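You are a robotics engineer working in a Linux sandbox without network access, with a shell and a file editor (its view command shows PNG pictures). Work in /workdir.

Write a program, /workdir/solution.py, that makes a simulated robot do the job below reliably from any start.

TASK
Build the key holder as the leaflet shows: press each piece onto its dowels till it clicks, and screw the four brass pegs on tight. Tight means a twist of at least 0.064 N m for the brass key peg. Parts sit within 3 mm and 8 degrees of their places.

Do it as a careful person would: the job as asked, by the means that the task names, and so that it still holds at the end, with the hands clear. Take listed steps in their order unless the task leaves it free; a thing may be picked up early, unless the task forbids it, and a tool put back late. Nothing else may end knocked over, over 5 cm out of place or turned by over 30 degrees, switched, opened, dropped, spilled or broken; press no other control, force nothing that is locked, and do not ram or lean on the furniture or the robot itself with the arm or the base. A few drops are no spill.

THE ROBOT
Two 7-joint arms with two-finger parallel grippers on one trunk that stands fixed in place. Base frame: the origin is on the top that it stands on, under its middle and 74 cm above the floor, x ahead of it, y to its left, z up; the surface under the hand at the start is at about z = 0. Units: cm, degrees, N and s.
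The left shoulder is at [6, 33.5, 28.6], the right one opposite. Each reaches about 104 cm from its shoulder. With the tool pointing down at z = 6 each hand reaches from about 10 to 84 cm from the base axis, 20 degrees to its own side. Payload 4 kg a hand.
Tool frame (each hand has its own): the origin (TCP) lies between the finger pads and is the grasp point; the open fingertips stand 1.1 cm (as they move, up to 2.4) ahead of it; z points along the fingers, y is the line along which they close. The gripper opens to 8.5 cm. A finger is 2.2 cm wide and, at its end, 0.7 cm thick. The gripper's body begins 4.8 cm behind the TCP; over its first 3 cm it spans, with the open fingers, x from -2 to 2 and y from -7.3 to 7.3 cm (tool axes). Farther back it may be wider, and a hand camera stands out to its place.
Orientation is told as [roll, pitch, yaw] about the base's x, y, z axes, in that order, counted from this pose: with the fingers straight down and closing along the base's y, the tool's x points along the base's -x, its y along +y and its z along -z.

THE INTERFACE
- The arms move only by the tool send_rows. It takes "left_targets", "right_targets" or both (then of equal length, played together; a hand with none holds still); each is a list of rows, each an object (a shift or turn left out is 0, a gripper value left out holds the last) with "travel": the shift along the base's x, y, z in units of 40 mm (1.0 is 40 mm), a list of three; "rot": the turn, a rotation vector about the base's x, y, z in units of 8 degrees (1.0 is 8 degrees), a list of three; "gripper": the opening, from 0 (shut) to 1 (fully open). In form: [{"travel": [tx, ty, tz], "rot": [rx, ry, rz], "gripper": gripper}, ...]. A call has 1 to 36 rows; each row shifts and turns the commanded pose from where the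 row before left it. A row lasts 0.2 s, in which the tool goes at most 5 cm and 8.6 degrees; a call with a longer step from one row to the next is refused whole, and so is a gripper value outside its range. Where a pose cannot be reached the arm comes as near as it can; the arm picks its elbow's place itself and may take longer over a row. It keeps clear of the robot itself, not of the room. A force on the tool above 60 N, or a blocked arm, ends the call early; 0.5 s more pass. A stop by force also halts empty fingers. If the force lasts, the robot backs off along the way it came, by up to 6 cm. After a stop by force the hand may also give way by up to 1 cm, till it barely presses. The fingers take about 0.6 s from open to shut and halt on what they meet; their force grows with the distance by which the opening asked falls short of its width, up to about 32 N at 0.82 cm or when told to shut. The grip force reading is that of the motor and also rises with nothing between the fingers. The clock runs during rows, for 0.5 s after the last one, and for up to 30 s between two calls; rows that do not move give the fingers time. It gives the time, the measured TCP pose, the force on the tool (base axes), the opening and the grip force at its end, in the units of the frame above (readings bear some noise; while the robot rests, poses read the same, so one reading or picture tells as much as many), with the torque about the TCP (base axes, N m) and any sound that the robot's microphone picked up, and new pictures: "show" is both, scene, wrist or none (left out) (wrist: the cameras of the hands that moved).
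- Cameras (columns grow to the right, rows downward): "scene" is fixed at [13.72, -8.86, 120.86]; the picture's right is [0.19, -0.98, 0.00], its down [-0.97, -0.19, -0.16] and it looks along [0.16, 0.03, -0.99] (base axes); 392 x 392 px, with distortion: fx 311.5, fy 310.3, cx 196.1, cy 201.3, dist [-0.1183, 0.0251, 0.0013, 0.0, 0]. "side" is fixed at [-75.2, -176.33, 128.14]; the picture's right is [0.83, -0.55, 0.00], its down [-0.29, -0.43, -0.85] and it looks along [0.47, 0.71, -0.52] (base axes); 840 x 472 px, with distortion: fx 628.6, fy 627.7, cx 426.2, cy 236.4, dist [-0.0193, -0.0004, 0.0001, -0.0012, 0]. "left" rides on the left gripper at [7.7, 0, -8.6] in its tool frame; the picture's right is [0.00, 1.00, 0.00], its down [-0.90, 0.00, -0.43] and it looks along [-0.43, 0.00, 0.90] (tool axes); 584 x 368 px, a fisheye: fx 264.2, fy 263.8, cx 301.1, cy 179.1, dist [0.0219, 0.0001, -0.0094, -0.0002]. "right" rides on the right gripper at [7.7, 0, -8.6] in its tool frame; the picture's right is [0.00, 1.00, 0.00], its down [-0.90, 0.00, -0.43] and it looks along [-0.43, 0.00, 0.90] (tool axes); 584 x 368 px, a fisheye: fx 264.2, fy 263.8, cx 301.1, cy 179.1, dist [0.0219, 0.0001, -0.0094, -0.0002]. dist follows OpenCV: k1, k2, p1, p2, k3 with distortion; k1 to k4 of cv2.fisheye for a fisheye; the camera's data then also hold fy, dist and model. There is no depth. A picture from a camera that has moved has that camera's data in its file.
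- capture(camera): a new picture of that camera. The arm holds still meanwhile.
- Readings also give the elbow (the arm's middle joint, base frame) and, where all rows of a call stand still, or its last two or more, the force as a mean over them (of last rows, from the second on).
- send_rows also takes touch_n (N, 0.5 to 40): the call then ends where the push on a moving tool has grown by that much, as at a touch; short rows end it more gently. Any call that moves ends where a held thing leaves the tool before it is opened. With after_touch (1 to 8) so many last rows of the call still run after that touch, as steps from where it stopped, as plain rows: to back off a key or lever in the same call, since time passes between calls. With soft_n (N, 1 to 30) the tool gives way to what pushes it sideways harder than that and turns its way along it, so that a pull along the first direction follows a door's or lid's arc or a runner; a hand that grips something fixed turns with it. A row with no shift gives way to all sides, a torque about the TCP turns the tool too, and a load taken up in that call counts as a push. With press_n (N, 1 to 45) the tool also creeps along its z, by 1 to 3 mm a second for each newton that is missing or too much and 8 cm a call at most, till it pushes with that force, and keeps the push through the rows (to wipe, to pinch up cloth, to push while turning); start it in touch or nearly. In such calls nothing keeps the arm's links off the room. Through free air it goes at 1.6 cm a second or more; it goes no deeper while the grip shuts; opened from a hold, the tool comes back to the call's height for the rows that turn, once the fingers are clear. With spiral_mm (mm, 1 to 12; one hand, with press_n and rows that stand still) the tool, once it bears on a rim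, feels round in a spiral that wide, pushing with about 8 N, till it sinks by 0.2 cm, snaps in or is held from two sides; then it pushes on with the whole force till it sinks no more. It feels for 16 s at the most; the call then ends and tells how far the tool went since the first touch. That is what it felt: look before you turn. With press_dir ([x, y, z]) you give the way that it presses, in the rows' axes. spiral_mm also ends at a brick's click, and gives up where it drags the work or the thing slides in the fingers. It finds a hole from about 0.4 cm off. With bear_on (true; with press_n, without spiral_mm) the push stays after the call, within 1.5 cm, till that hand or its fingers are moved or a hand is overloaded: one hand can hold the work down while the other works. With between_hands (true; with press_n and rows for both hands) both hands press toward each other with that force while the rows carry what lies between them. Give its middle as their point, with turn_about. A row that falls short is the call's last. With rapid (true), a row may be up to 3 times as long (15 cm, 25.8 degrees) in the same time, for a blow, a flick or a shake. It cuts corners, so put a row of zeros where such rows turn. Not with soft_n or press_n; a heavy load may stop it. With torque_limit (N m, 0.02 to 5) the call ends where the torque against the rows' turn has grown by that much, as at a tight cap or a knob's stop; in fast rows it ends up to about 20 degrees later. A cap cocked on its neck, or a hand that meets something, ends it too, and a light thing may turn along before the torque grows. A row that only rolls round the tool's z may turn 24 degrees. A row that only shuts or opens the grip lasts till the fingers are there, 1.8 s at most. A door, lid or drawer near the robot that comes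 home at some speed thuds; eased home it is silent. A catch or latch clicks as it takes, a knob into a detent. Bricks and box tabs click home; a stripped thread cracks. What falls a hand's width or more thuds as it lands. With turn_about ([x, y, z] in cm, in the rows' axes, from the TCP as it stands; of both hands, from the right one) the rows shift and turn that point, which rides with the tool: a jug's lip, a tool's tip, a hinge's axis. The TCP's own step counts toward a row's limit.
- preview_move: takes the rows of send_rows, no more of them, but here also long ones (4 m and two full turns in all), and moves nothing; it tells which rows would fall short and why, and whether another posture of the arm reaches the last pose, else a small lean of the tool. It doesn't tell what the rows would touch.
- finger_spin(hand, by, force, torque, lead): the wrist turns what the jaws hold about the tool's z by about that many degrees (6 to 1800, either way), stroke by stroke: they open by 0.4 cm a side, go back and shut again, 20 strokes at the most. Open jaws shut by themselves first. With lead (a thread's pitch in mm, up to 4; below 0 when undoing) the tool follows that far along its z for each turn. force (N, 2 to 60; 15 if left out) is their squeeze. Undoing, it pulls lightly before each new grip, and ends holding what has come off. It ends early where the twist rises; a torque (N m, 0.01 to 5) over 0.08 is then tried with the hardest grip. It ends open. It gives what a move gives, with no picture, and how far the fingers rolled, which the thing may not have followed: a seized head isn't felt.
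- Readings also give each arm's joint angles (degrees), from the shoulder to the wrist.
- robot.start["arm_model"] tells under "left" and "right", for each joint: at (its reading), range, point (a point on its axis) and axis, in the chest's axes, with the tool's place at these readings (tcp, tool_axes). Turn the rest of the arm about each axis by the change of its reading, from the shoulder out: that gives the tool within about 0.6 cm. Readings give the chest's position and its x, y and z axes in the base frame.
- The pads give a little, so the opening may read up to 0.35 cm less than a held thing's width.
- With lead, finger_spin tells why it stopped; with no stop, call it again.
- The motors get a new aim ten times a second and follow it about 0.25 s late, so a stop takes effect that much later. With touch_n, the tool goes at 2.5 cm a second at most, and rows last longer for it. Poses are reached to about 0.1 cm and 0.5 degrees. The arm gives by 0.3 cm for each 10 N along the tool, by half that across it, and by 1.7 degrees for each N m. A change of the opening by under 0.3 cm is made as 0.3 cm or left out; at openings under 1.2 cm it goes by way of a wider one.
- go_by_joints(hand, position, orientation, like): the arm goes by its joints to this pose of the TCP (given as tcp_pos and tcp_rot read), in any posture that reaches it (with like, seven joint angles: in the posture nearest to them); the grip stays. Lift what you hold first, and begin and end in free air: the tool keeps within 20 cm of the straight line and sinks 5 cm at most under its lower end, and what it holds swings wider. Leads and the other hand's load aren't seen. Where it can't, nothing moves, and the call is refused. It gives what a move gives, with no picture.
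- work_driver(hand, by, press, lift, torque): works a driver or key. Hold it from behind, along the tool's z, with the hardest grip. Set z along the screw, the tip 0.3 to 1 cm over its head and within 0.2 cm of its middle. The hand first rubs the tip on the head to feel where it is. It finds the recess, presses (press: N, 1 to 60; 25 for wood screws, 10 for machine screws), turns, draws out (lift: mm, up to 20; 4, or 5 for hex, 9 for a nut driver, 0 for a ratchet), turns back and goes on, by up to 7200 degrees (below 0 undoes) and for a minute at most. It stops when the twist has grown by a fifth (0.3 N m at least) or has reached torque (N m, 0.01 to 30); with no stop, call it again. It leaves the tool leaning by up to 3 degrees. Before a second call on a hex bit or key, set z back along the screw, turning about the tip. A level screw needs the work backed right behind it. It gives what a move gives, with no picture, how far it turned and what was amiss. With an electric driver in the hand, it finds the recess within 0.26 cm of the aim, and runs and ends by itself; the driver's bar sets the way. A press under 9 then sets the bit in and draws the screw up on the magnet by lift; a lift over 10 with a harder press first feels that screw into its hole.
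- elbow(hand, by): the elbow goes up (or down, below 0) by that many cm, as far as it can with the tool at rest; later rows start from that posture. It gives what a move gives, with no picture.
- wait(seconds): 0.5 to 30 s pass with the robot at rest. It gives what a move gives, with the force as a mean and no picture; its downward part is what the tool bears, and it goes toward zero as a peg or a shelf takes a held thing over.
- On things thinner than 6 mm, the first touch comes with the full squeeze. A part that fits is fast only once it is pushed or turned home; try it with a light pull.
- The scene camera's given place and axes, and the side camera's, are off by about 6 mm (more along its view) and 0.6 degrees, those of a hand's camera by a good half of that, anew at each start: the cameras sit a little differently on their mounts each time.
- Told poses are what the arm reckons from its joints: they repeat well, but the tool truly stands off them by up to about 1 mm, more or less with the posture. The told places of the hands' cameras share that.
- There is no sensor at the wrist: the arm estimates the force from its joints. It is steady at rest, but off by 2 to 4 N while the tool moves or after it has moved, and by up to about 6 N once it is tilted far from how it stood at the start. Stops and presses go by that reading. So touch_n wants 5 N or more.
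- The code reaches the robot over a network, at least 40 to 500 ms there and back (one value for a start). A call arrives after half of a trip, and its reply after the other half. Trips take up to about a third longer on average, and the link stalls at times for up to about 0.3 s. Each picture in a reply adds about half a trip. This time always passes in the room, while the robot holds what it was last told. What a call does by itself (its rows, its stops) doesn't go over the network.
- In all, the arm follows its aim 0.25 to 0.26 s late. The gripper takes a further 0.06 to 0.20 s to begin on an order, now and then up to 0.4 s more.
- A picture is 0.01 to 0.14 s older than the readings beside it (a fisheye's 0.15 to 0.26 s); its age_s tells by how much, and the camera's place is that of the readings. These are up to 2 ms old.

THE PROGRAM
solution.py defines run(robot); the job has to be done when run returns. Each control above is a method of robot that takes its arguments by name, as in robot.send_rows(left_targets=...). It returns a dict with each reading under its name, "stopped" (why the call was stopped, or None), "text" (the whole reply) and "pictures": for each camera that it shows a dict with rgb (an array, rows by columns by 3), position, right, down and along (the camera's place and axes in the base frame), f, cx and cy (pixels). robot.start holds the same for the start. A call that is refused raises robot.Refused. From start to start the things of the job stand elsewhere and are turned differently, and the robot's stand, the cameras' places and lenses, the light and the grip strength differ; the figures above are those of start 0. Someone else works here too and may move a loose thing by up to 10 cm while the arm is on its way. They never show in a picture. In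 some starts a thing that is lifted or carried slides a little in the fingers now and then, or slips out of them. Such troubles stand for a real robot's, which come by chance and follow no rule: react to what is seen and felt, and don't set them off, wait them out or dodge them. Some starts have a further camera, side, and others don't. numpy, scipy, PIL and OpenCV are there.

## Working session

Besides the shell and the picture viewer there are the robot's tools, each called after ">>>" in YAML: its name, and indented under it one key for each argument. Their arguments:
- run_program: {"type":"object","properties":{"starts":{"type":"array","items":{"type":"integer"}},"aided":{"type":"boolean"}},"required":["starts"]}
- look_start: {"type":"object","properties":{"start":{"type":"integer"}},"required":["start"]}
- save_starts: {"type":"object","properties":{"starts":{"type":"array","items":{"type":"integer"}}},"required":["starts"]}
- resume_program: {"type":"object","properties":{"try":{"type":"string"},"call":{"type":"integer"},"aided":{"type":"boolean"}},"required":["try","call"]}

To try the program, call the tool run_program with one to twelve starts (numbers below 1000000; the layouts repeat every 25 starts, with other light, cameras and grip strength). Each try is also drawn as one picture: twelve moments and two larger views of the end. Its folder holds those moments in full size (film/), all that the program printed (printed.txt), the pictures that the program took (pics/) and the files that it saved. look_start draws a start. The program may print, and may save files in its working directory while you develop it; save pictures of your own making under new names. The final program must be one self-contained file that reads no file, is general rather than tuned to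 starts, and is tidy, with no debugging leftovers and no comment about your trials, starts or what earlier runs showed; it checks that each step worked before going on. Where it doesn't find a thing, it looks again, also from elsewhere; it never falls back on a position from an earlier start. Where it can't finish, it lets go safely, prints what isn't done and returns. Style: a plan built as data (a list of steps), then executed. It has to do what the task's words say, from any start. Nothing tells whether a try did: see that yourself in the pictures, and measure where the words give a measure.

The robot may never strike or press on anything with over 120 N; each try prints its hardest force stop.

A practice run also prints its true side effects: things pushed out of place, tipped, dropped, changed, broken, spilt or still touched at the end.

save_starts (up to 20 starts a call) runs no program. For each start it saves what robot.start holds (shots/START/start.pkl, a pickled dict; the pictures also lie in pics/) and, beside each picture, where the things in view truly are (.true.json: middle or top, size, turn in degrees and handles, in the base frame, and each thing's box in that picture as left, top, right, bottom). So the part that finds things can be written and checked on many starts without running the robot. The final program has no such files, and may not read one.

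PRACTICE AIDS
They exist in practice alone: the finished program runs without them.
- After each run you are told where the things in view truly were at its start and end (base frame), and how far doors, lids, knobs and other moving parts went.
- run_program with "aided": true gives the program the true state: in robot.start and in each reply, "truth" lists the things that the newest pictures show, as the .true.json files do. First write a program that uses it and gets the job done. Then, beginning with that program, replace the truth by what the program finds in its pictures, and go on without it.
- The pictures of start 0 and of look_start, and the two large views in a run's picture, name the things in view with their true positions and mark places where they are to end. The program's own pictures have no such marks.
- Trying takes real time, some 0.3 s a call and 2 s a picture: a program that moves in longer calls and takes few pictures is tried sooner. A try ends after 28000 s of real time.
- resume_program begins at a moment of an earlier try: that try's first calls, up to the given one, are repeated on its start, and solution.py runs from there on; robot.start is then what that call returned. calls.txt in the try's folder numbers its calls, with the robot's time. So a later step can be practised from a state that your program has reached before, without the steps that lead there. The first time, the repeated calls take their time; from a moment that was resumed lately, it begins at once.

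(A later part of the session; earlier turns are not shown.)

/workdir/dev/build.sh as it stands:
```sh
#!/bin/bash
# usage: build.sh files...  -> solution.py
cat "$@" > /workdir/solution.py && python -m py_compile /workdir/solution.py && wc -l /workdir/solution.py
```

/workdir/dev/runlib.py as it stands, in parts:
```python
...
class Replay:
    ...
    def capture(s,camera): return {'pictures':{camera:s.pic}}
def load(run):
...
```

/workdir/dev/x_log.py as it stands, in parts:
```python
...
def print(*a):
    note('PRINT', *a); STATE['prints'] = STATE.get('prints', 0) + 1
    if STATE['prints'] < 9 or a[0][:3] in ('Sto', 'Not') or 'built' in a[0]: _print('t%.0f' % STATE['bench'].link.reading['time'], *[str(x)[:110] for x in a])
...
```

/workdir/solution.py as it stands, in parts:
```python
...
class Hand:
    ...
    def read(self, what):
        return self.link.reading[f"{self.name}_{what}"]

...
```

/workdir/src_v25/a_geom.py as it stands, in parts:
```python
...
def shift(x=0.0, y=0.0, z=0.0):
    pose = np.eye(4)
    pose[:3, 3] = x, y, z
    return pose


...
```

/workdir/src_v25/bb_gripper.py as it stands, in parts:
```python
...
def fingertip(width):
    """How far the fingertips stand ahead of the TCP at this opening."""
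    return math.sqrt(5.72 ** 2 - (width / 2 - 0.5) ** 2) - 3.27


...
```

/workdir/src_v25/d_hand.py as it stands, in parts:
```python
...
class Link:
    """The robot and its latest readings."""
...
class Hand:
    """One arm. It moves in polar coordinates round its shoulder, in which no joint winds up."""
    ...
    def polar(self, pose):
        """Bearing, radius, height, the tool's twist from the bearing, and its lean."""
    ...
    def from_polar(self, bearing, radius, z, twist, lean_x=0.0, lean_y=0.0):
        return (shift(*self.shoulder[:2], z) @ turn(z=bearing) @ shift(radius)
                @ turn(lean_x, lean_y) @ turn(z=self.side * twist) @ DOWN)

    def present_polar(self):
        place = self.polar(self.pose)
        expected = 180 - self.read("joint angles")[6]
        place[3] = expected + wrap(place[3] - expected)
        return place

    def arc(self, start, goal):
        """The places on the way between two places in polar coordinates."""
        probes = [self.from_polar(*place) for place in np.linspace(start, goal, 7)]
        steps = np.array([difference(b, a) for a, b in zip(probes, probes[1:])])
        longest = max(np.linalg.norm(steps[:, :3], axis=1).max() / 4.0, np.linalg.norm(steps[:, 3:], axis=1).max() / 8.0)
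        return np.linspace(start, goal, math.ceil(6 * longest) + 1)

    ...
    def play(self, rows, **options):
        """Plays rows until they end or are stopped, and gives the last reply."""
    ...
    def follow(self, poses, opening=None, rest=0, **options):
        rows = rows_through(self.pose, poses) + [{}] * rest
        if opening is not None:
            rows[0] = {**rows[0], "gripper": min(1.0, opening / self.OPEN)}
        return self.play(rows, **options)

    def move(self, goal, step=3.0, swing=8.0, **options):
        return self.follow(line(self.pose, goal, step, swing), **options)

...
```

View /workdir/runs/054_start3044/film.png

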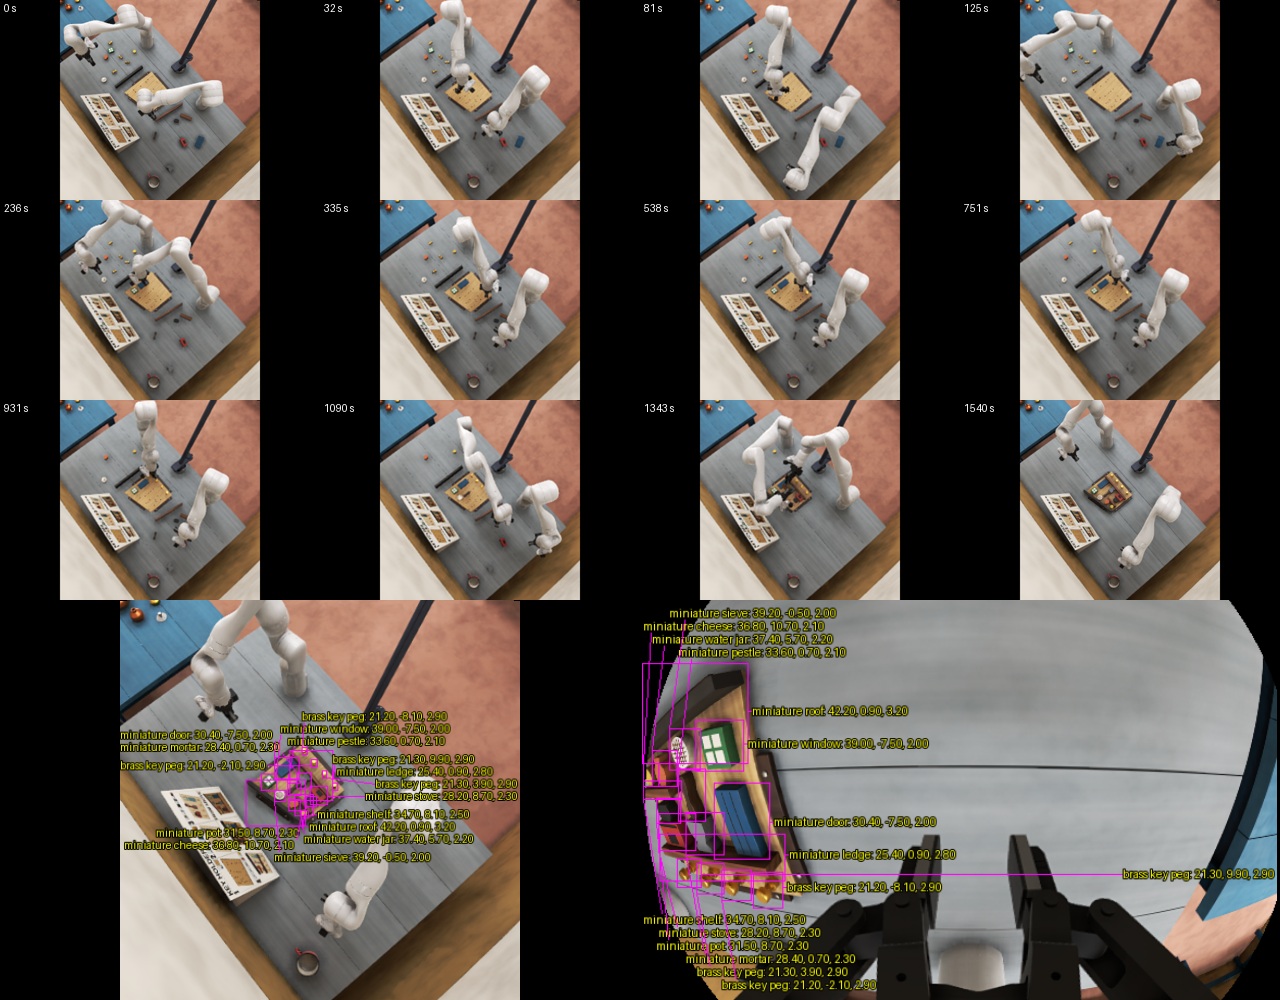

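```bash
cd /workdir && cat > dev/e_pot.py <<'E'


def run(robot):
    import pickle
    start = pickle.load(open('/workdir/shots/19/start.pkl', 'rb'))
    robot.start = {**start, **robot.wait(seconds=0.5)}
    link = Link(robot); hand = Hand(link, 'left')
    def pot():
        t = [t for t in robot.capture(camera='scene').get('truth') or [] if t['name'].endswith('pot')]
        return t and t[0]
    print(pot())
    goal = hand.pose; goal[:3, 3] = 31.5, 8.7, 15
    a, b = hand.present_polar(), hand.polar(goal); b[3] = a[3]
    hand.follow([hand.from_polar(*p) for p in hand.arc(a, b)], 0, rest=3)
    pose = hand.pose; pose[:3, 3] = 31.5, 8.7, 3.25 + fingertip(0)
    hand.move(shift(z=1.4) @ pose, 1.0, touch_n=8)
    r = hand.move(shift(z=-0.3) @ pose, 0.2, touch_n=6); print(r.get('heard'), r['left_tcp_pos'], r['left_force'])
    for force in (20, 32, 44):
        r = hand.play([{}] * 8, press_n=force); print(force, r.get('heard'), r['left_tcp_pos'], r['left_force'])
    hand.move(shift(z=12) @ hand.pose); hand.follow([hand.from_polar(*p) for p in hand.arc(b, a)], rest=2)
    print(pot(), link.clicks)
E
dev/build.sh src/[a-y]*.py dev/e_pot.py
```

```text
2410 /workdir/solution.py
```

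>>> resume_program:
  try: "054_start3044"
  call: 693
  aided: true

```text
start 3044: the program ran to its end; ended at 1563 s after 11 calls; force stops 0; side effects: none; picture: runs/055_start3044/film.png
truly, at the start (base frame, cm): miniature ledge middle [29.5, 21.9, 1.6], turned -7.0 degrees; miniature roof middle [35.5, -19.0, 2.0], turned -14.0 degrees; miniature shelf middle [22.1, 32.9, 0.7], turned 115.0 degrees; miniature stove middle [36.0, 45.7, 1.1], turned -103.0 degrees; miniature pot middle [29.4, 30.4, 1.0], turned -56.0 degrees; miniature mortar middle [54.9, 53.0, 1.1], turned 1.0 degrees; miniature pestle middle [48.7, 28.8, 0.9], turned -54.0 degrees; miniature door middle [26.6, 53.1, 0.8], turned 115.0 degrees; miniature window middle [32.5, -47.3, 0.8], turned -105.0 degrees; miniature water jar middle [39.5, -44.7, 1.0], turned -46.0 degrees; miniature cheese middle [18.6, -33.8, 0.9], turned -76.0 degrees; miniature sieve middle [51.9, -30.1, 0.8], turned -83.0 degrees; brass key peg middle [29.0, -53.0, 1.0], turned -176.0 degrees; brass key peg middle [41.5, -30.4, 1.0], turned 177.0 degrees; brass key peg middle [30.2, -37.1, 1.0], turned -85.0 degrees; brass key peg middle [28.9, -30.1, 1.0], turned -41.0 degrees
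truly, at the end (base frame, cm): miniature ledge middle [25.5, 0.9, 2.8], turned -90.0 degrees; miniature roof middle [42.3, 0.9, 3.2], turned 90.0 degrees; miniature shelf middle [34.7, 8.1, 2.5], turned -89.0 degrees; miniature stove middle [28.2, 8.7, 2.3], turned -90.0 degrees; miniature pot middle [31.5, 8.7, 2.3], turned -89.0 degrees; miniature mortar middle [28.5, 0.7, 2.3], turned -91.0 degrees; miniature pestle middle [33.7, 0.7, 2.1], turned -90.0 degrees; miniature door middle [30.5, -7.5, 2.0], turned 90.0 degrees; miniature window middle [39.1, -7.5, 2.0], turned 91.0 degrees; miniature water jar middle [37.4, 5.7, 2.2], turned -89.0 degrees; miniature cheese middle [36.8, 10.7, 2.1], turned -84.0 degrees; miniature sieve middle [39.3, -0.5, 2.0], turned -90.0 degrees; brass key peg middle [21.3, -8.1, 2.9], turned -117.0 degrees; brass key peg middle [21.3, 3.9, 2.9], turned -117.0 degrees; brass key peg middle [21.3, -2.1, 2.9], turned -133.0 degrees; brass key peg middle [21.3, 9.9, 2.9], turned -98.0 degrees
{'name': 'miniature pot', 'centre': [31.5, 8.7, 2.3], 'size': [3.8, 2.6, 2.0], 'yaw': -89.0, 'tilt': 0, 'foot_top_z': [1.3, 3.3]}
None [31.62, 8.75, 5.68] [0.2, 0.2, 0.9]
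20 None [31.63, 8.75, 5.66] [-2.5, 3.0, 20.3]
32 None [31.65, 8.73, 5.65] [-4.4, 4.9, 32.9]
44 None [31.66, 8.72, 5.65] [-3.7, 6.6, 42.6]
{'name': 'miniature pot', 'centre': [31.5, 8.7, 2.3], 'size': [3.8, 2.6, 2.0], 'yaw': -89.0, 'tilt': 0, 'foot_top_z': [1.3, 3.3]} 0
```

```bash
cd /workdir && cp dev/final_v25.py solution.py
```

```text
(no output)
```

```bash
cd /workdir && cmp solution.py dev/final_v25.py && cmp solution.py runs/054_start3044/solution.py && echo same
```

```text
same
```

>>> run_program:
  starts: [3048,3049,3050,3051,3052,3053,3054,3055,3056,3057,3058,3059]

```text
start 3048: the program ran to its end; ended at 1718 s after 763 calls; force stops 0; side effects: none; picture: runs/056_start3048/film.png
truly, at the start (base frame, cm): miniature ledge middle [32.0, 47.6, 0.7], turned 89.0 degrees; miniature roof middle [35.5, -19.0, 2.0], turned -14.0 degrees; miniature shelf middle [32.7, 23.1, 0.7], turned 26.0 degrees; miniature stove middle [20.8, 47.8, 1.1], turned 75.0 degrees; miniature pot middle [54.0, 47.5, 1.0], turned -42.0 degrees; miniature mortar middle [21.2, 35.8, 1.1], turned 28.0 degrees; miniature pestle middle [53.7, 35.0, 0.9], turned 106.0 degrees; miniature door middle [46.9, 20.1, 0.8], turned -12.0 degrees; miniature window middle [52.3, -29.8, 0.8], turned -6.0 degrees; miniature water jar middle [38.5, -51.0, 1.0], turned 96.0 degrees; miniature cheese middle [20.6, -37.1, 0.9], turned -124.0 degrees; miniature sieve middle [22.0, -29.6, 0.8], turned 77.0 degrees; brass key peg middle [36.3, -31.0, 1.0], turned -21.0 degrees; brass key peg middle [46.4, -42.0, 1.0], turned -141.0 degrees; brass key peg middle [33.7, -38.5, 1.0], turned -101.0 degrees; brass key peg middle [40.4, -41.2, 1.0], turned -178.0 degrees
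truly, at the end (base frame, cm): miniature ledge middle [25.5, 1.0, 2.8], turned 90.0 degrees; miniature roof middle [42.3, 1.0, 3.2], turned 90.0 degrees; miniature shelf middle [34.6, 8.2, 2.5], turned -90.0 degrees; miniature stove middle [28.1, 8.8, 2.3], turned -90.0 degrees; miniature pot middle [31.4, 8.8, 2.2], turned -89.0 degrees; miniature mortar middle [28.5, 0.8, 2.3], turned -89.0 degrees; miniature pestle middle [33.7, 0.8, 2.1], turned 90.0 degrees; miniature door middle [30.5, -7.4, 2.0], turned -90.0 degrees; miniature window middle [39.1, -7.4, 2.0], turned 90.0 degrees; miniature water jar middle [37.4, 5.8, 2.2], turned -89.0 degrees; miniature cheese middle [36.7, 10.8, 2.1], turned -102.0 degrees; miniature sieve middle [39.3, -0.4, 2.0], turned 91.0 degrees; brass key peg middle [21.2, 10.0, 2.9], turned -123.0 degrees; brass key peg middle [21.3, -8.0, 2.9], turned -134.0 degrees; brass key peg middle [21.3, 4.0, 2.9], turned -118.0 degrees; brass key peg middle [21.3, -2.0, 2.9], turned -132.0 degrees
Trying again, as the water jar does not sit in the fingers as it was taken.
The key holder is built.

start 3049: the program ran to its end; ended at 1546 s after 698 calls; force stops 0; side effects: none; picture: runs/056_start3049/film.png
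truly, at the start (base frame, cm): miniature ledge middle [36.4, 22.6, 1.6], turned 10.0 degrees; miniature roof middle [35.5, -19.0, 2.0], turned -14.0 degrees; miniature shelf middle [42.6, 33.4, 0.7], turned 153.0 degrees; miniature stove middle [21.2, 43.5, 1.1], turned -110.0 degrees; miniature pot middle [19.6, 31.1, 1.0], turned 164.0 degrees; miniature mortar middle [49.1, 42.0, 1.1], turned -154.0 degrees; miniature pestle middle [25.4, 30.5, 0.9], turned -150.0 degrees; miniature door middle [38.8, 44.5, 0.8], turned -71.0 degrees; miniature window middle [27.3, -30.2, 0.8], turned 6.0 degrees; miniature water jar middle [32.7, -34.4, 1.0], turned -179.0 degrees; miniature cheese middle [28.2, -43.7, 0.9], turned -84.0 degrees; miniature sieve middle [57.5, -22.8, 0.8], turned -173.0 degrees; brass key peg middle [41.7, -42.5, 1.0], turned -34.0 degrees; brass key peg middle [38.1, -29.6, 1.0], turned 173.0 degrees; brass key peg middle [42.2, -48.2, 1.0], turned -37.0 degrees; brass key peg middle [57.8, -35.4, 1.0], turned 46.0 degrees
truly, at the end (base frame, cm): miniature ledge middle [25.5, 0.9, 2.8], turned 90.0 degrees; miniature roof middle [42.3, 0.9, 3.2], turned 90.0 degrees; miniature shelf middle [34.7, 8.1, 2.5], turned 91.0 degrees; miniature stove middle [28.2, 8.7, 2.3], turned -90.0 degrees; miniature pot middle [31.5, 8.7, 2.2], turned -90.0 degrees; miniature mortar middle [28.5, 0.7, 2.3], turned -90.0 degrees; miniature pestle middle [33.7, 0.7, 2.1], turned -91.0 degrees; miniature door middle [30.5, -7.5, 2.0], turned -90.0 degrees; miniature window middle [39.1, -7.5, 2.0], turned 89.0 degrees; miniature water jar middle [37.4, 5.7, 2.2], turned -90.0 degrees; miniature cheese middle [36.8, 10.7, 2.1], turned -65.0 degrees; miniature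 sieve middle [39.3, -0.5, 2.0], turned -89.0 degrees; brass key peg middle [21.3, 3.9, 2.9], turned -152.0 degrees; brass key peg middle [21.3, 9.9, 2.9], turned -100.0 degrees; brass key peg middle [21.3, -8.1, 2.9], turned -156.0 degrees; brass key peg middle [21.3, -2.1, 2.9], turned -131.0 degrees
The key holder is built.

start 3050: the program ran to its end; ended at 1876 s after 792 calls; force stops 0; side effects: none; picture: runs/056_start3050/film.png
truly, at the start (base frame, cm): miniature ledge middle [34.5, 15.8, 1.6], turned 18.0 degrees; miniature roof middle [35.5, -24.0, 2.0], turned -14.0 degrees; miniature shelf middle [56.2, 27.1, 0.7], turned 70.0 degrees; miniature stove middle [42.2, 26.1, 1.1], turned -71.0 degrees; miniature pot middle [16.2, 46.9, 1.0], turned 63.0 degrees; miniature mortar middle [19.3, 39.7, 1.1], turned 178.0 degrees; miniature pestle middle [25.0, 26.9, 0.9], turned -87.0 degrees; miniature door middle [46.0, 41.2, 0.8], turned 64.0 degrees; miniature window middle [29.5, -60.2, 0.8], turned -172.0 degrees; miniature water jar middle [59.4, -36.6, 1.0], turned 161.0 degrees; miniature cheese middle [17.6, -38.4, 0.9], turned 162.0 degrees; miniature sieve middle [46.3, -36.6, 0.8], turned -116.0 degrees; brass key peg middle [36.7, -39.7, 1.0], turned 125.0 degrees; brass key peg middle [45.0, -50.5, 1.0], turned 40.0 degrees; brass key peg middle [23.8, -33.5, 1.0], turned -179.0 degrees; brass key peg middle [31.4, -46.4, 1.0], turned -170.0 degrees
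truly, at the end (base frame, cm): miniature ledge middle [25.5, -4.0, 2.8], turned 90.0 degrees; miniature roof middle [42.3, -4.0, 3.2], turned 90.0 degrees; miniature shelf middle [34.7, 3.2, 2.5], turned -91.0 degrees; miniature stove middle [28.2, 3.8, 2.3], turned -90.0 degrees; miniature pot middle [31.5, 3.8, 2.2], turned -90.0 degrees; miniature mortar middle [28.5, -4.2, 2.3], turned -90.0 degrees; miniature pestle middle [33.7, -4.2, 2.1], turned -90.0 degrees; miniature door middle [30.5, -12.4, 2.0], turned 90.0 degrees; miniature window middle [39.1, -12.4, 2.0], turned -90.0 degrees; miniature water jar middle [37.4, 0.8, 2.2], turned -89.0 degrees; miniature cheese middle [36.8, 5.8, 2.1], turned -170.0 degrees; miniature sieve middle [39.3, -5.4, 2.0], turned -90.0 degrees; brass key peg middle [21.3, -0.9, 2.9], turned -20.0 degrees; brass key peg middle [21.3, -12.9, 2.9], turned -160.0 degrees; brass key peg middle [21.3, 5.1, 2.9], turned -122.0 degrees; brass key peg middle [21.3, -6.9, 2.9], turned -132.0 degrees
Trying again, as the brass peg slipped out of the fingers.
The key holder is built.

start 3051: the program ran to its end; ended at 2188 s after 862 calls; force stops 0; side effects: none; picture: runs/056_start3051/film.png
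truly, at the start (base frame, cm): miniature ledge middle [26.6, 17.9, 1.6], turned 2.0 degrees; miniature roof middle [35.5, -19.0, 2.0], turned -13.0 degrees; miniature shelf middle [26.6, 25.0, 0.7], turned -159.0 degrees; miniature stove middle [23.0, 37.6, 1.1], turned -55.0 degrees; miniature pot middle [15.2, 38.5, 1.0], turned -124.0 degrees; miniature mortar middle [61.2, 29.3, 1.1], turned 58.0 degrees; miniature pestle middle [46.4, 34.8, 0.9], turned -133.0 degrees; miniature door middle [39.3, 25.7, 0.8], turned -160.0 degrees; miniature window middle [25.5, -43.0, 0.8], turned -41.0 degrees; miniature water jar middle [29.7, -51.3, 1.0], turned -146.0 degrees; miniature cheese middle [43.2, -36.8, 0.9], turned 172.0 degrees; miniature sieve middle [62.9, -30.3, 0.8], turned -137.0 degrees; brass key peg middle [36.5, -35.8, 1.0], turned -157.0 degrees; brass key peg middle [14.0, -18.4, 1.0], turned -93.0 degrees; brass key peg middle [44.8, -46.4, 1.0], turned 15.0 degrees; brass key peg middle [34.5, -41.1, 1.0], turned 83.0 degrees
truly, at the end (base frame, cm): miniature ledge middle [25.6, 1.0, 2.8], turned -90.0 degrees; miniature roof middle [42.4, 1.0, 3.2], turned -90.0 degrees; miniature shelf middle [34.8, 8.2, 2.5], turned 90.0 degrees; miniature stove middle [28.3, 8.8, 2.3], turned -90.0 degrees; miniature pot middle [31.6, 8.8, 2.2], turned -90.0 degrees; miniature mortar middle [28.6, 0.8, 2.3], turned -90.0 degrees; miniature pestle middle [33.8, 0.8, 2.1], turned 90.0 degrees; miniature door middle [30.6, -7.4, 2.0], turned -90.0 degrees; miniature window middle [39.2, -7.4, 2.0], turned -90.0 degrees; miniature water jar middle [37.5, 5.8, 2.2], turned -90.0 degrees; miniature cheese middle [36.9, 10.8, 2.1], turned 171.0 degrees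; miniature sieve middle [39.4, -0.4, 2.0], turned 0.0 degrees; brass key peg middle [21.4, 4.0, 2.9], turned -100.0 degrees; brass key peg middle [21.4, 10.0, 2.9], turned -55.0 degrees; brass key peg middle [21.4, -8.0, 2.9], turned -142.0 degrees; brass key peg middle [21.4, -2.0, 2.9], turned 129.0 degrees
Trying again, as the window slipped out of the fingers.
Trying again, as the door does not sit in the fingers as it was taken.
Trying again, as the brass peg slipped out of the fingers.
Trying again, as the brass peg slipped out of the fingers.
Trying again, as the pestle slipped out of the fingers.
Trying again, as the mortar slipped out of the fingers.
Trying again, as the roof slipped out of the fingers.
Trying again, as the fingers did not get the water jar as meant.
The water jar is not where it was.
The key holder is built.

start 3052: the program ran to its end; ended at 1883 s after 727 calls; force stops 0; side effects: none; picture: runs/056_start3052/film.png
truly, at the start (base frame, cm): miniature ledge middle [45.4, 21.8, 1.6], turned -31.0 degrees; miniature roof middle [35.5, -19.0, 2.0], turned -14.0 degrees; miniature shelf middle [21.8, 38.6, 0.7], turned 121.0 degrees; miniature stove middle [36.5, 51.1, 1.1], turned 33.0 degrees; miniature pot middle [30.9, 38.7, 1.0], turned 16.0 degrees; miniature mortar middle [62.4, 37.5, 1.1], turned -68.0 degrees; miniature pestle middle [22.0, 17.6, 0.9], turned -129.0 degrees; miniature door middle [66.4, 24.9, 0.8], turned 97.0 degrees; miniature window middle [35.2, -37.2, 0.8], turned -61.0 degrees; miniature water jar middle [26.3, -38.0, 1.0], turned -109.0 degrees; miniature cheese middle [44.6, -39.5, 0.9], turned 8.0 degrees; miniature sieve middle [27.8, -50.3, 0.8], turned -141.0 degrees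; brass key peg middle [15.3, -34.2, 1.0], turned -140.0 degrees; brass key peg middle [47.4, -29.1, 1.0], turned -170.0 degrees; brass key peg middle [24.6, -29.2, 1.0], turned -176.0 degrees; brass key peg middle [32.4, -29.9, 1.0], turned -153.0 degrees
truly, at the end (base frame, cm): miniature ledge middle [25.6, 0.9, 2.8], turned -90.0 degrees; miniature roof middle [42.4, 0.9, 3.2], turned 90.0 degrees; miniature shelf middle [34.8, 8.1, 2.5], turned 90.0 degrees; miniature stove middle [28.3, 8.7, 2.3], turned -90.0 degrees; miniature pot middle [31.6, 8.7, 2.2], turned -90.0 degrees; miniature mortar middle [28.6, 0.7, 2.3], turned -90.0 degrees; miniature pestle middle [33.8, 0.7, 2.1], turned -90.0 degrees; miniature door middle [30.6, -7.5, 2.0], turned 90.0 degrees; miniature window middle [39.2, -7.5, 2.0], turned -90.0 degrees; miniature water jar middle [37.5, 5.7, 2.2], turned -91.0 degrees; miniature cheese middle [36.9, 10.7, 2.1], turned 24.0 degrees; miniature sieve middle [39.4, -0.5, 2.0], turned -91.0 degrees; brass key peg middle [21.4, -2.1, 2.9], turned -98.0 degrees; brass key peg middle [21.4, -8.1, 2.9], turned -140.0 degrees; brass key peg middle [21.4, 9.9, 2.9], turned -101.0 degrees; brass key peg middle [21.4, 3.9, 2.9], turned -121.0 degrees
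The key holder is built.

start 3053: the program ran to its end; ended at 1942 s after 769 calls; force stops 0; side effects: none; picture: runs/056_start3053/film.png
truly, at the start (base frame, cm): miniature ledge middle [41.2, 27.5, 1.6], turned -1.0 degrees; miniature roof middle [35.5, -14.0, 2.0], turned -14.0 degrees; miniature shelf middle [19.3, 31.7, 0.7], turned -10.0 degrees; miniature stove middle [17.3, 53.1, 1.1], turned 150.0 degrees; miniature pot middle [28.7, 36.6, 1.0], turned -146.0 degrees; miniature mortar middle [52.2, 45.0, 1.1], turned 83.0 degrees; miniature pestle middle [39.1, 46.4, 0.9], turned 97.0 degrees; miniature door middle [18.3, 42.7, 0.8], turned 17.0 degrees; miniature window middle [30.3, -25.9, 0.8], turned 129.0 degrees; miniature water jar middle [53.6, -42.1, 1.0], turned -126.0 degrees; miniature cheese middle [11.4, -25.2, 0.9], turned 156.0 degrees; miniature sieve middle [14.2, -33.3, 0.8], turned 162.0 degrees; brass key peg middle [43.9, -29.2, 1.0], turned 160.0 degrees; brass key peg middle [28.1, -35.3, 1.0], turned -143.0 degrees; brass key peg middle [35.9, -33.4, 1.0], turned -147.0 degrees; brass key peg middle [47.6, -39.5, 1.0], turned 22.0 degrees
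truly, at the end (base frame, cm): miniature ledge middle [25.5, 6.0, 2.8], turned -90.0 degrees; miniature roof middle [42.3, 6.0, 3.2], turned 90.0 degrees; miniature shelf middle [34.7, 13.2, 2.5], turned -90.0 degrees; miniature stove middle [28.2, 13.8, 2.3], turned -90.0 degrees; miniature pot middle [31.5, 13.8, 2.2], turned -91.0 degrees; miniature mortar middle [28.5, 5.8, 2.3], turned -89.0 degrees; miniature pestle middle [33.7, 5.8, 2.1], turned 91.0 degrees; miniature door middle [30.5, -2.4, 2.0], turned -90.0 degrees; miniature window middle [39.1, -2.4, 2.0], turned 90.0 degrees; miniature water jar middle [37.4, 10.8, 2.2], turned -90.0 degrees; miniature cheese middle [36.8, 15.8, 2.1], turned -174.0 degrees; miniature sieve middle [39.3, 4.6, 2.0], turned -90.0 degrees; brass key peg middle [21.3, 15.0, 2.9], turned -131.0 degrees; brass key peg middle [21.3, 9.0, 2.9], turned -101.0 degrees; brass key peg middle [21.3, 3.0, 2.9], turned -102.0 degrees; brass key peg middle [21.3, -3.0, 2.9], turned -139.0 degrees
Looking from elsewhere: the right hand finds no free way.
Looking from elsewhere: the left hand finds no free way.
Trying again, as the fingers did not get the window as meant.
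The window is not where it was.
The key holder is built.

start 3054: the program ran to its end; ended at 1883 s after 821 calls; force stops 0; side effects: none; picture: runs/056_start3054/film.png
truly, at the start (base frame, cm): miniature ledge middle [37.0, 25.0, 1.6], turned -17.0 degrees; miniature roof middle [35.5, -14.0, 2.0], turned -14.0 degrees; miniature shelf middle [21.5, 35.7, 0.7], turned -12.0 degrees; miniature stove middle [21.3, 48.9, 1.1], turned 8.0 degrees; miniature pot middle [43.7, 36.9, 1.0], turned -140.0 degrees; miniature mortar middle [57.9, 33.4, 1.1], turned -161.0 degrees; miniature pestle middle [57.1, 40.8, 0.9], turned -92.0 degrees; miniature door middle [36.4, 45.6, 0.8], turned 149.0 degrees; miniature window middle [23.5, -34.4, 0.8], turned -47.0 degrees; miniature water jar middle [19.9, -26.0, 1.0], turned -30.0 degrees; miniature cheese middle [46.5, -39.7, 0.9], turned 118.0 degrees; miniature sieve middle [40.9, -37.6, 0.8], turned 2.0 degrees; brass key peg middle [21.6, -47.4, 1.0], turned -39.0 degrees; brass key peg middle [33.8, -44.0, 1.0], turned -127.0 degrees; brass key peg middle [27.5, -24.6, 1.0], turned -90.0 degrees; brass key peg middle [51.0, -44.1, 1.0], turned 1.0 degrees
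truly, at the end (base frame, cm): miniature ledge middle [25.5, 6.0, 2.8], turned -90.0 degrees; miniature roof middle [42.3, 5.9, 3.2], turned 90.0 degrees; miniature shelf middle [34.7, 13.1, 2.5], turned -90.0 degrees; miniature stove middle [28.2, 13.7, 2.3], turned -90.0 degrees; miniature pot middle [31.5, 13.7, 2.2], turned -90.0 degrees; miniature mortar middle [28.5, 5.7, 2.3], turned -90.0 degrees; miniature pestle middle [33.7, 5.7, 2.1], turned -91.0 degrees; miniature door middle [30.5, -2.5, 2.0], turned 90.0 degrees; miniature window middle [39.1, -2.5, 2.0], turned 90.0 degrees; miniature water jar middle [37.4, 10.7, 2.2], turned -90.0 degrees; miniature cheese middle [36.8, 15.7, 2.1], turned 133.0 degrees; miniature sieve middle [39.3, 4.5, 2.0], turned 90.0 degrees; brass key peg middle [21.3, 3.0, 2.9], turned -122.0 degrees; brass key peg middle [21.3, 9.0, 2.9], turned 162.0 degrees; brass key peg middle [21.3, 15.0, 2.9], turned -101.0 degrees; brass key peg middle [21.3, -3.0, 2.9], turned -63.0 degrees
Trying again, as the door does not sit in the fingers as it was taken.
Trying again, as the brass peg does not sit in the fingers as it was taken.
Trying again, as the brass peg slipped out of the fingers.
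Trying again, as the stove slipped out of the fingers.
The key holder is built.

start 3055: the program ran to its end; ended at 1619 s after 700 calls; force stops 0; side effects: none; picture: runs/056_start3055/film.png
truly, at the start (base frame, cm): miniature ledge middle [42.5, 40.4, 1.6], turned -4.0 degrees; miniature roof middle [35.5, 1.0, 2.0], turned -14.0 degrees; miniature shelf middle [12.7, 53.3, 0.7], turned 112.0 degrees; miniature stove middle [30.0, 50.4, 1.1], turned -112.0 degrees; miniature pot middle [37.4, 65.1, 1.0], turned 103.0 degrees; miniature mortar middle [50.4, 57.1, 1.1], turned -121.0 degrees; miniature pestle middle [20.1, 71.6, 0.9], turned 39.0 degrees; miniature door middle [39.6, 50.2, 0.8], turned -75.0 degrees; miniature window middle [14.6, -2.2, 0.8], turned 38.0 degrees; miniature water jar middle [25.2, -10.5, 1.0], turned 150.0 degrees; miniature cheese middle [52.9, -2.6, 0.9], turned 145.0 degrees; miniature sieve middle [44.5, -9.6, 0.8], turned -95.0 degrees; brass key peg middle [55.6, -16.0, 1.0], turned 107.0 degrees; brass key peg middle [33.9, -19.6, 1.0], turned 1.0 degrees; brass key peg middle [34.6, -28.2, 1.0], turned -7.0 degrees; brass key peg middle [42.3, -20.8, 1.0], turned 83.0 degrees
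truly, at the end (base frame, cm): miniature ledge middle [25.5, 21.0, 2.8], turned -90.0 degrees; miniature roof middle [42.3, 20.9, 3.2], turned -90.0 degrees; miniature shelf middle [34.7, 28.1, 2.5], turned 90.0 degrees; miniature stove middle [28.2, 28.7, 2.3], turned -90.0 degrees; miniature pot middle [31.5, 28.7, 2.2], turned -90.0 degrees; miniature mortar middle [28.5, 20.7, 2.3], turned -90.0 degrees; miniature pestle middle [33.7, 20.7, 2.1], turned -90.0 degrees; miniature door middle [30.5, 12.5, 2.0], turned -90.0 degrees; miniature window middle [39.1, 12.5, 2.0], turned 90.0 degrees; miniature water jar middle [37.4, 25.7, 2.2], turned -91.0 degrees; miniature cheese middle [36.9, 30.7, 2.1], turned -168.0 degrees; miniature sieve middle [39.3, 19.5, 2.0], turned -90.0 degrees; brass key peg middle [21.3, 12.0, 2.9], turned -100.0 degrees; brass key peg middle [21.4, 30.0, 2.9], turned -111.0 degrees; brass key peg middle [21.3, 18.0, 2.9], turned 52.0 degrees; brass key peg middle [21.3, 24.0, 2.9], turned -103.0 degrees
Looking from elsewhere: the left hand finds no free way.
Trying again, as the brass peg slipped out of the fingers.
The key holder is built.

start 3056: the program ran to its end; ended at 1743 s after 742 calls; force stops 0; side effects: none; picture: runs/056_start3056/film.png
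truly, at the start (base frame, cm): miniature ledge middle [35.5, 24.1, 1.6], turned -3.0 degrees; miniature roof middle [35.5, -14.0, 2.0], turned -13.0 degrees; miniature shelf middle [51.7, 44.1, 0.7], turned 95.0 degrees; miniature stove middle [23.8, 35.9, 1.1], turned 112.0 degrees; miniature pot middle [41.0, 28.6, 1.0], turned 10.0 degrees; miniature mortar middle [24.2, 46.7, 1.1], turned 131.0 degrees; miniature pestle middle [49.9, 54.0, 0.9], turned 107.0 degrees; miniature door middle [37.4, 38.7, 0.8], turned 137.0 degrees; miniature window middle [29.2, -27.1, 0.8], turned -3.0 degrees; miniature water jar middle [27.6, -40.4, 1.0], turned 169.0 degrees; miniature cheese middle [21.4, -46.5, 0.9], turned -106.0 degrees; miniature sieve middle [40.3, -32.2, 0.8], turned 142.0 degrees; brass key peg middle [46.9, -28.1, 1.0], turned -33.0 degrees; brass key peg middle [58.6, -30.6, 1.0], turned -166.0 degrees; brass key peg middle [45.3, -38.7, 1.0], turned -156.0 degrees; brass key peg middle [14.8, -26.0, 1.0], turned 118.0 degrees
truly, at the end (base frame, cm): miniature ledge middle [25.5, 6.0, 2.8], turned -90.0 degrees; miniature roof middle [42.3, 6.0, 3.2], turned 90.0 degrees; miniature shelf middle [34.7, 13.2, 2.5], turned -89.0 degrees; miniature stove middle [28.2, 13.8, 2.3], turned -91.0 degrees; miniature pot middle [31.5, 13.8, 2.2], turned -91.0 degrees; miniature mortar middle [28.5, 5.8, 2.3], turned -90.0 degrees; miniature pestle middle [33.7, 5.8, 2.1], turned 90.0 degrees; miniature door middle [30.5, -2.4, 2.0], turned 90.0 degrees; miniature window middle [39.1, -2.4, 2.0], turned 90.0 degrees; miniature water jar middle [37.4, 10.8, 2.2], turned -90.0 degrees; miniature cheese middle [36.8, 15.8, 2.1], turned -58.0 degrees;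 miniature sieve middle [39.3, 4.6, 2.0], turned 179.0 degrees; brass key peg middle [21.3, 9.0, 2.9], turned -96.0 degrees; brass key peg middle [21.3, -3.0, 2.9], turned -130.0 degrees; brass key peg middle [21.3, 3.0, 2.9], turned -103.0 degrees; brass key peg middle [21.3, 15.0, 2.9], turned -92.0 degrees
Looking from elsewhere: the right hand finds no free way.
Trying again, as the water jar does not sit in the fingers as it was taken.
The key holder is built.

start 3057: the program ran to its end; ended at 2214 s after 857 calls; force stops 0; side effects: none; picture: runs/056_start3057/film.png
truly, at the start (base frame, cm): miniature ledge middle [28.3, 42.2, 0.7], turned -3.0 degrees; miniature roof middle [35.5, 1.0, 2.0], turned -14.0 degrees; miniature shelf middle [16.7, 48.9, 0.7], turned 178.0 degrees; miniature stove middle [32.9, 66.9, 1.1], turned -64.0 degrees; miniature pot middle [46.1, 40.3, 1.0], turned 169.0 degrees; miniature mortar middle [58.8, 50.6, 1.1], turned -88.0 degrees; miniature pestle middle [13.4, 61.8, 0.9], turned -74.0 degrees; miniature door middle [47.2, 71.2, 0.8], turned -96.0 degrees; miniature window middle [13.2, -16.2, 0.8], turned -108.0 degrees; miniature water jar middle [32.1, -17.5, 1.0], turned 158.0 degrees; miniature cheese middle [37.4, -22.7, 0.9], turned -113.0 degrees; miniature sieve middle [53.5, -28.1, 0.8], turned -99.0 degrees; brass key peg middle [45.1, -21.5, 1.0], turned -39.0 degrees; brass key peg middle [49.7, -14.7, 1.0], turned 37.0 degrees; brass key peg middle [12.1, -1.7, 1.0], turned 38.0 degrees; brass key peg middle [37.7, -28.9, 1.0], turned 114.0 degrees
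truly, at the end (base frame, cm): miniature ledge middle [25.5, 21.0, 2.8], turned 90.0 degrees; miniature roof middle [42.3, 20.9, 3.2], turned -90.0 degrees; miniature shelf middle [34.8, 28.2, 2.5], turned 90.0 degrees; miniature stove middle [28.3, 28.8, 2.3], turned -90.0 degrees; miniature pot middle [31.6, 28.8, 2.2], turned -90.0 degrees; miniature mortar middle [28.5, 20.8, 2.3], turned -90.0 degrees; miniature pestle middle [33.7, 20.8, 2.1], turned -90.0 degrees; miniature door middle [30.5, 12.6, 2.0], turned -90.0 degrees; miniature window middle [39.1, 12.5, 2.0], turned -90.0 degrees; miniature water jar middle [37.4, 25.7, 2.2], turned -91.0 degrees; miniature cheese middle [36.9, 30.8, 2.1], turned -55.0 degrees; miniature sieve middle [39.3, 19.5, 2.0], turned -90.0 degrees; brass key peg middle [21.3, 18.0, 2.9], turned -101.0 degrees; brass key peg middle [21.3, 24.0, 2.9], turned -46.0 degrees; brass key peg middle [21.4, 30.0, 2.9], turned 112.0 degrees; brass key peg middle [21.3, 12.0, 2.9], turned 170.0 degrees
Looking from elsewhere: the left hand finds no free way.
Trying again, as the window does not sit in the fingers as it was taken.
Trying again, as the door slipped out of the fingers.
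Trying again, as the mortar slipped out of the fingers.
Trying again, as the water jar slipped out of the fingers.
The key holder is built.

start 3058: the program ran to its end; ended at 1802 s after 715 calls; force stops 0; side effects: none; picture: runs/056_start3058/film.png
truly, at the start (base frame, cm): miniature ledge middle [24.9, 14.0, 0.7], turned 170.0 degrees; miniature roof middle [35.5, -29.0, 2.0], turned -14.0 degrees; miniature shelf middle [56.1, 39.1, 0.7], turned 168.0 degrees; miniature stove middle [43.1, 10.7, 1.1], turned 14.0 degrees; miniature pot middle [18.8, 33.4, 1.0], turned -122.0 degrees; miniature mortar middle [28.7, 27.2, 1.1], turned -63.0 degrees; miniature pestle middle [31.6, 42.8, 0.9], turned -81.0 degrees; miniature door middle [43.5, 26.7, 0.8], turned -2.0 degrees; miniature window middle [60.9, -43.8, 0.8], turned -12.0 degrees; miniature water jar middle [46.6, -43.0, 1.0], turned 136.0 degrees; miniature cheese middle [56.8, -38.3, 0.9], turned -87.0 degrees; miniature sieve middle [40.5, -56.0, 0.8], turned 37.0 degrees; brass key peg middle [38.2, -39.2, 1.0], turned 95.0 degrees; brass key peg middle [13.4, -48.1, 1.0], turned -101.0 degrees; brass key peg middle [21.8, -44.4, 1.0], turned 104.0 degrees; brass key peg middle [13.8, -54.4, 1.0], turned -48.0 degrees
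truly, at the end (base frame, cm): miniature ledge middle [25.5, -9.0, 2.8], turned 90.0 degrees; miniature roof middle [42.3, -9.0, 3.2], turned 90.0 degrees; miniature shelf middle [34.7, -1.8, 2.5], turned 91.0 degrees; miniature stove middle [28.2, -1.2, 2.3], turned -90.0 degrees; miniature pot middle [31.5, -1.2, 2.2], turned -89.0 degrees; miniature mortar middle [28.5, -9.2, 2.3], turned -90.0 degrees; miniature pestle middle [33.7, -9.2, 2.1], turned -90.0 degrees; miniature door middle [30.5, -17.4, 2.0], turned -90.0 degrees; miniature window middle [39.1, -17.4, 2.0], turned 90.0 degrees; miniature water jar middle [37.4, -4.2, 2.2], turned -89.0 degrees; miniature cheese middle [36.8, 0.8, 2.1], turned -86.0 degrees; miniature sieve middle [39.3, -10.4, 2.0], turned 90.0 degrees; brass key peg middle [21.3, 0.0, 2.9], turned -116.0 degrees; brass key peg middle [21.3, -12.0, 2.9], turned -74.0 degrees; brass key peg middle [21.3, -6.0, 2.9], turned -101.0 degrees; brass key peg middle [21.3, -18.0, 2.9], turned -97.0 degrees
Trying again, as the fingers met something by the door.
The door is not where it was.
The key holder is built.

start 3059: the program ran to its end; ended at 1801 s after 719 calls; force stops 0; side effects: none; picture: runs/056_start3059/film.png
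truly, at the start (base frame, cm): miniature ledge middle [34.3, 21.8, 1.6], turned -1.0 degrees; miniature roof middle [35.5, -19.0, 2.0], turned -14.0 degrees; miniature shelf middle [47.1, 44.4, 0.7], turned -111.0 degrees; miniature stove middle [15.5, 24.8, 1.1], turned 140.0 degrees; miniature pot middle [18.9, 37.9, 1.0], turned -160.0 degrees; miniature mortar middle [34.2, 41.4, 1.1], turned 28.0 degrees; miniature pestle middle [34.5, 26.9, 0.9], turned -143.0 degrees; miniature door middle [50.7, 31.5, 0.8], turned -16.0 degrees; miniature window middle [17.4, -33.5, 0.8], turned -156.0 degrees; miniature water jar middle [47.5, -29.7, 1.0], turned 161.0 degrees; miniature cheese middle [31.6, -37.5, 0.9], turned -93.0 degrees; miniature sieve middle [16.2, -52.6, 0.8], turned 106.0 degrees; brass key peg middle [36.6, -36.5, 1.0], turned 110.0 degrees; brass key peg middle [42.9, -36.6, 1.0], turned -1.0 degrees; brass key peg middle [56.9, -25.3, 1.0], turned 10.0 degrees; brass key peg middle [27.4, -43.3, 1.0], turned 111.0 degrees
truly, at the end (base frame, cm): miniature ledge middle [25.5, 1.0, 2.8], turned 90.0 degrees; miniature roof middle [42.3, 0.9, 3.2], turned 90.0 degrees; miniature shelf middle [34.8, 8.1, 2.5], turned 90.0 degrees; miniature stove middle [28.3, 8.8, 2.3], turned -90.0 degrees; miniature pot middle [31.6, 8.8, 2.2], turned -91.0 degrees; miniature mortar middle [28.5, 0.8, 2.3], turned -90.0 degrees; miniature pestle middle [33.7, 0.7, 2.1], turned -90.0 degrees; miniature door middle [30.5, -7.4, 2.0], turned -90.0 degrees; miniature window middle [39.1, -7.5, 2.0], turned -90.0 degrees; miniature water jar middle [37.5, 5.7, 2.2], turned -91.0 degrees; miniature cheese middle [36.9, 10.7, 2.1], turned -86.0 degrees; miniature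 sieve middle [39.3, -0.5, 2.0], turned -180.0 degrees; brass key peg middle [21.4, 10.0, 2.9], turned -117.0 degrees; brass key peg middle [21.4, 4.0, 2.9], turned -141.0 degrees; brass key peg middle [21.3, -8.0, 2.9], turned -145.0 degrees; brass key peg middle [21.3, -2.0, 2.9], turned -130.0 degrees
The key holder is built.
```

```bash
cd /workdir && cmp solution.py dev/final_v25.py && echo same && python3 -c "import ast;ast.parse(open('solution.py').read());print('parses')" && wc -l solution.py && grep -nE "open\(|pickle|truth|imread|np\.load" solution.py | head
```

```text
same
parses
2389 solution.py
```

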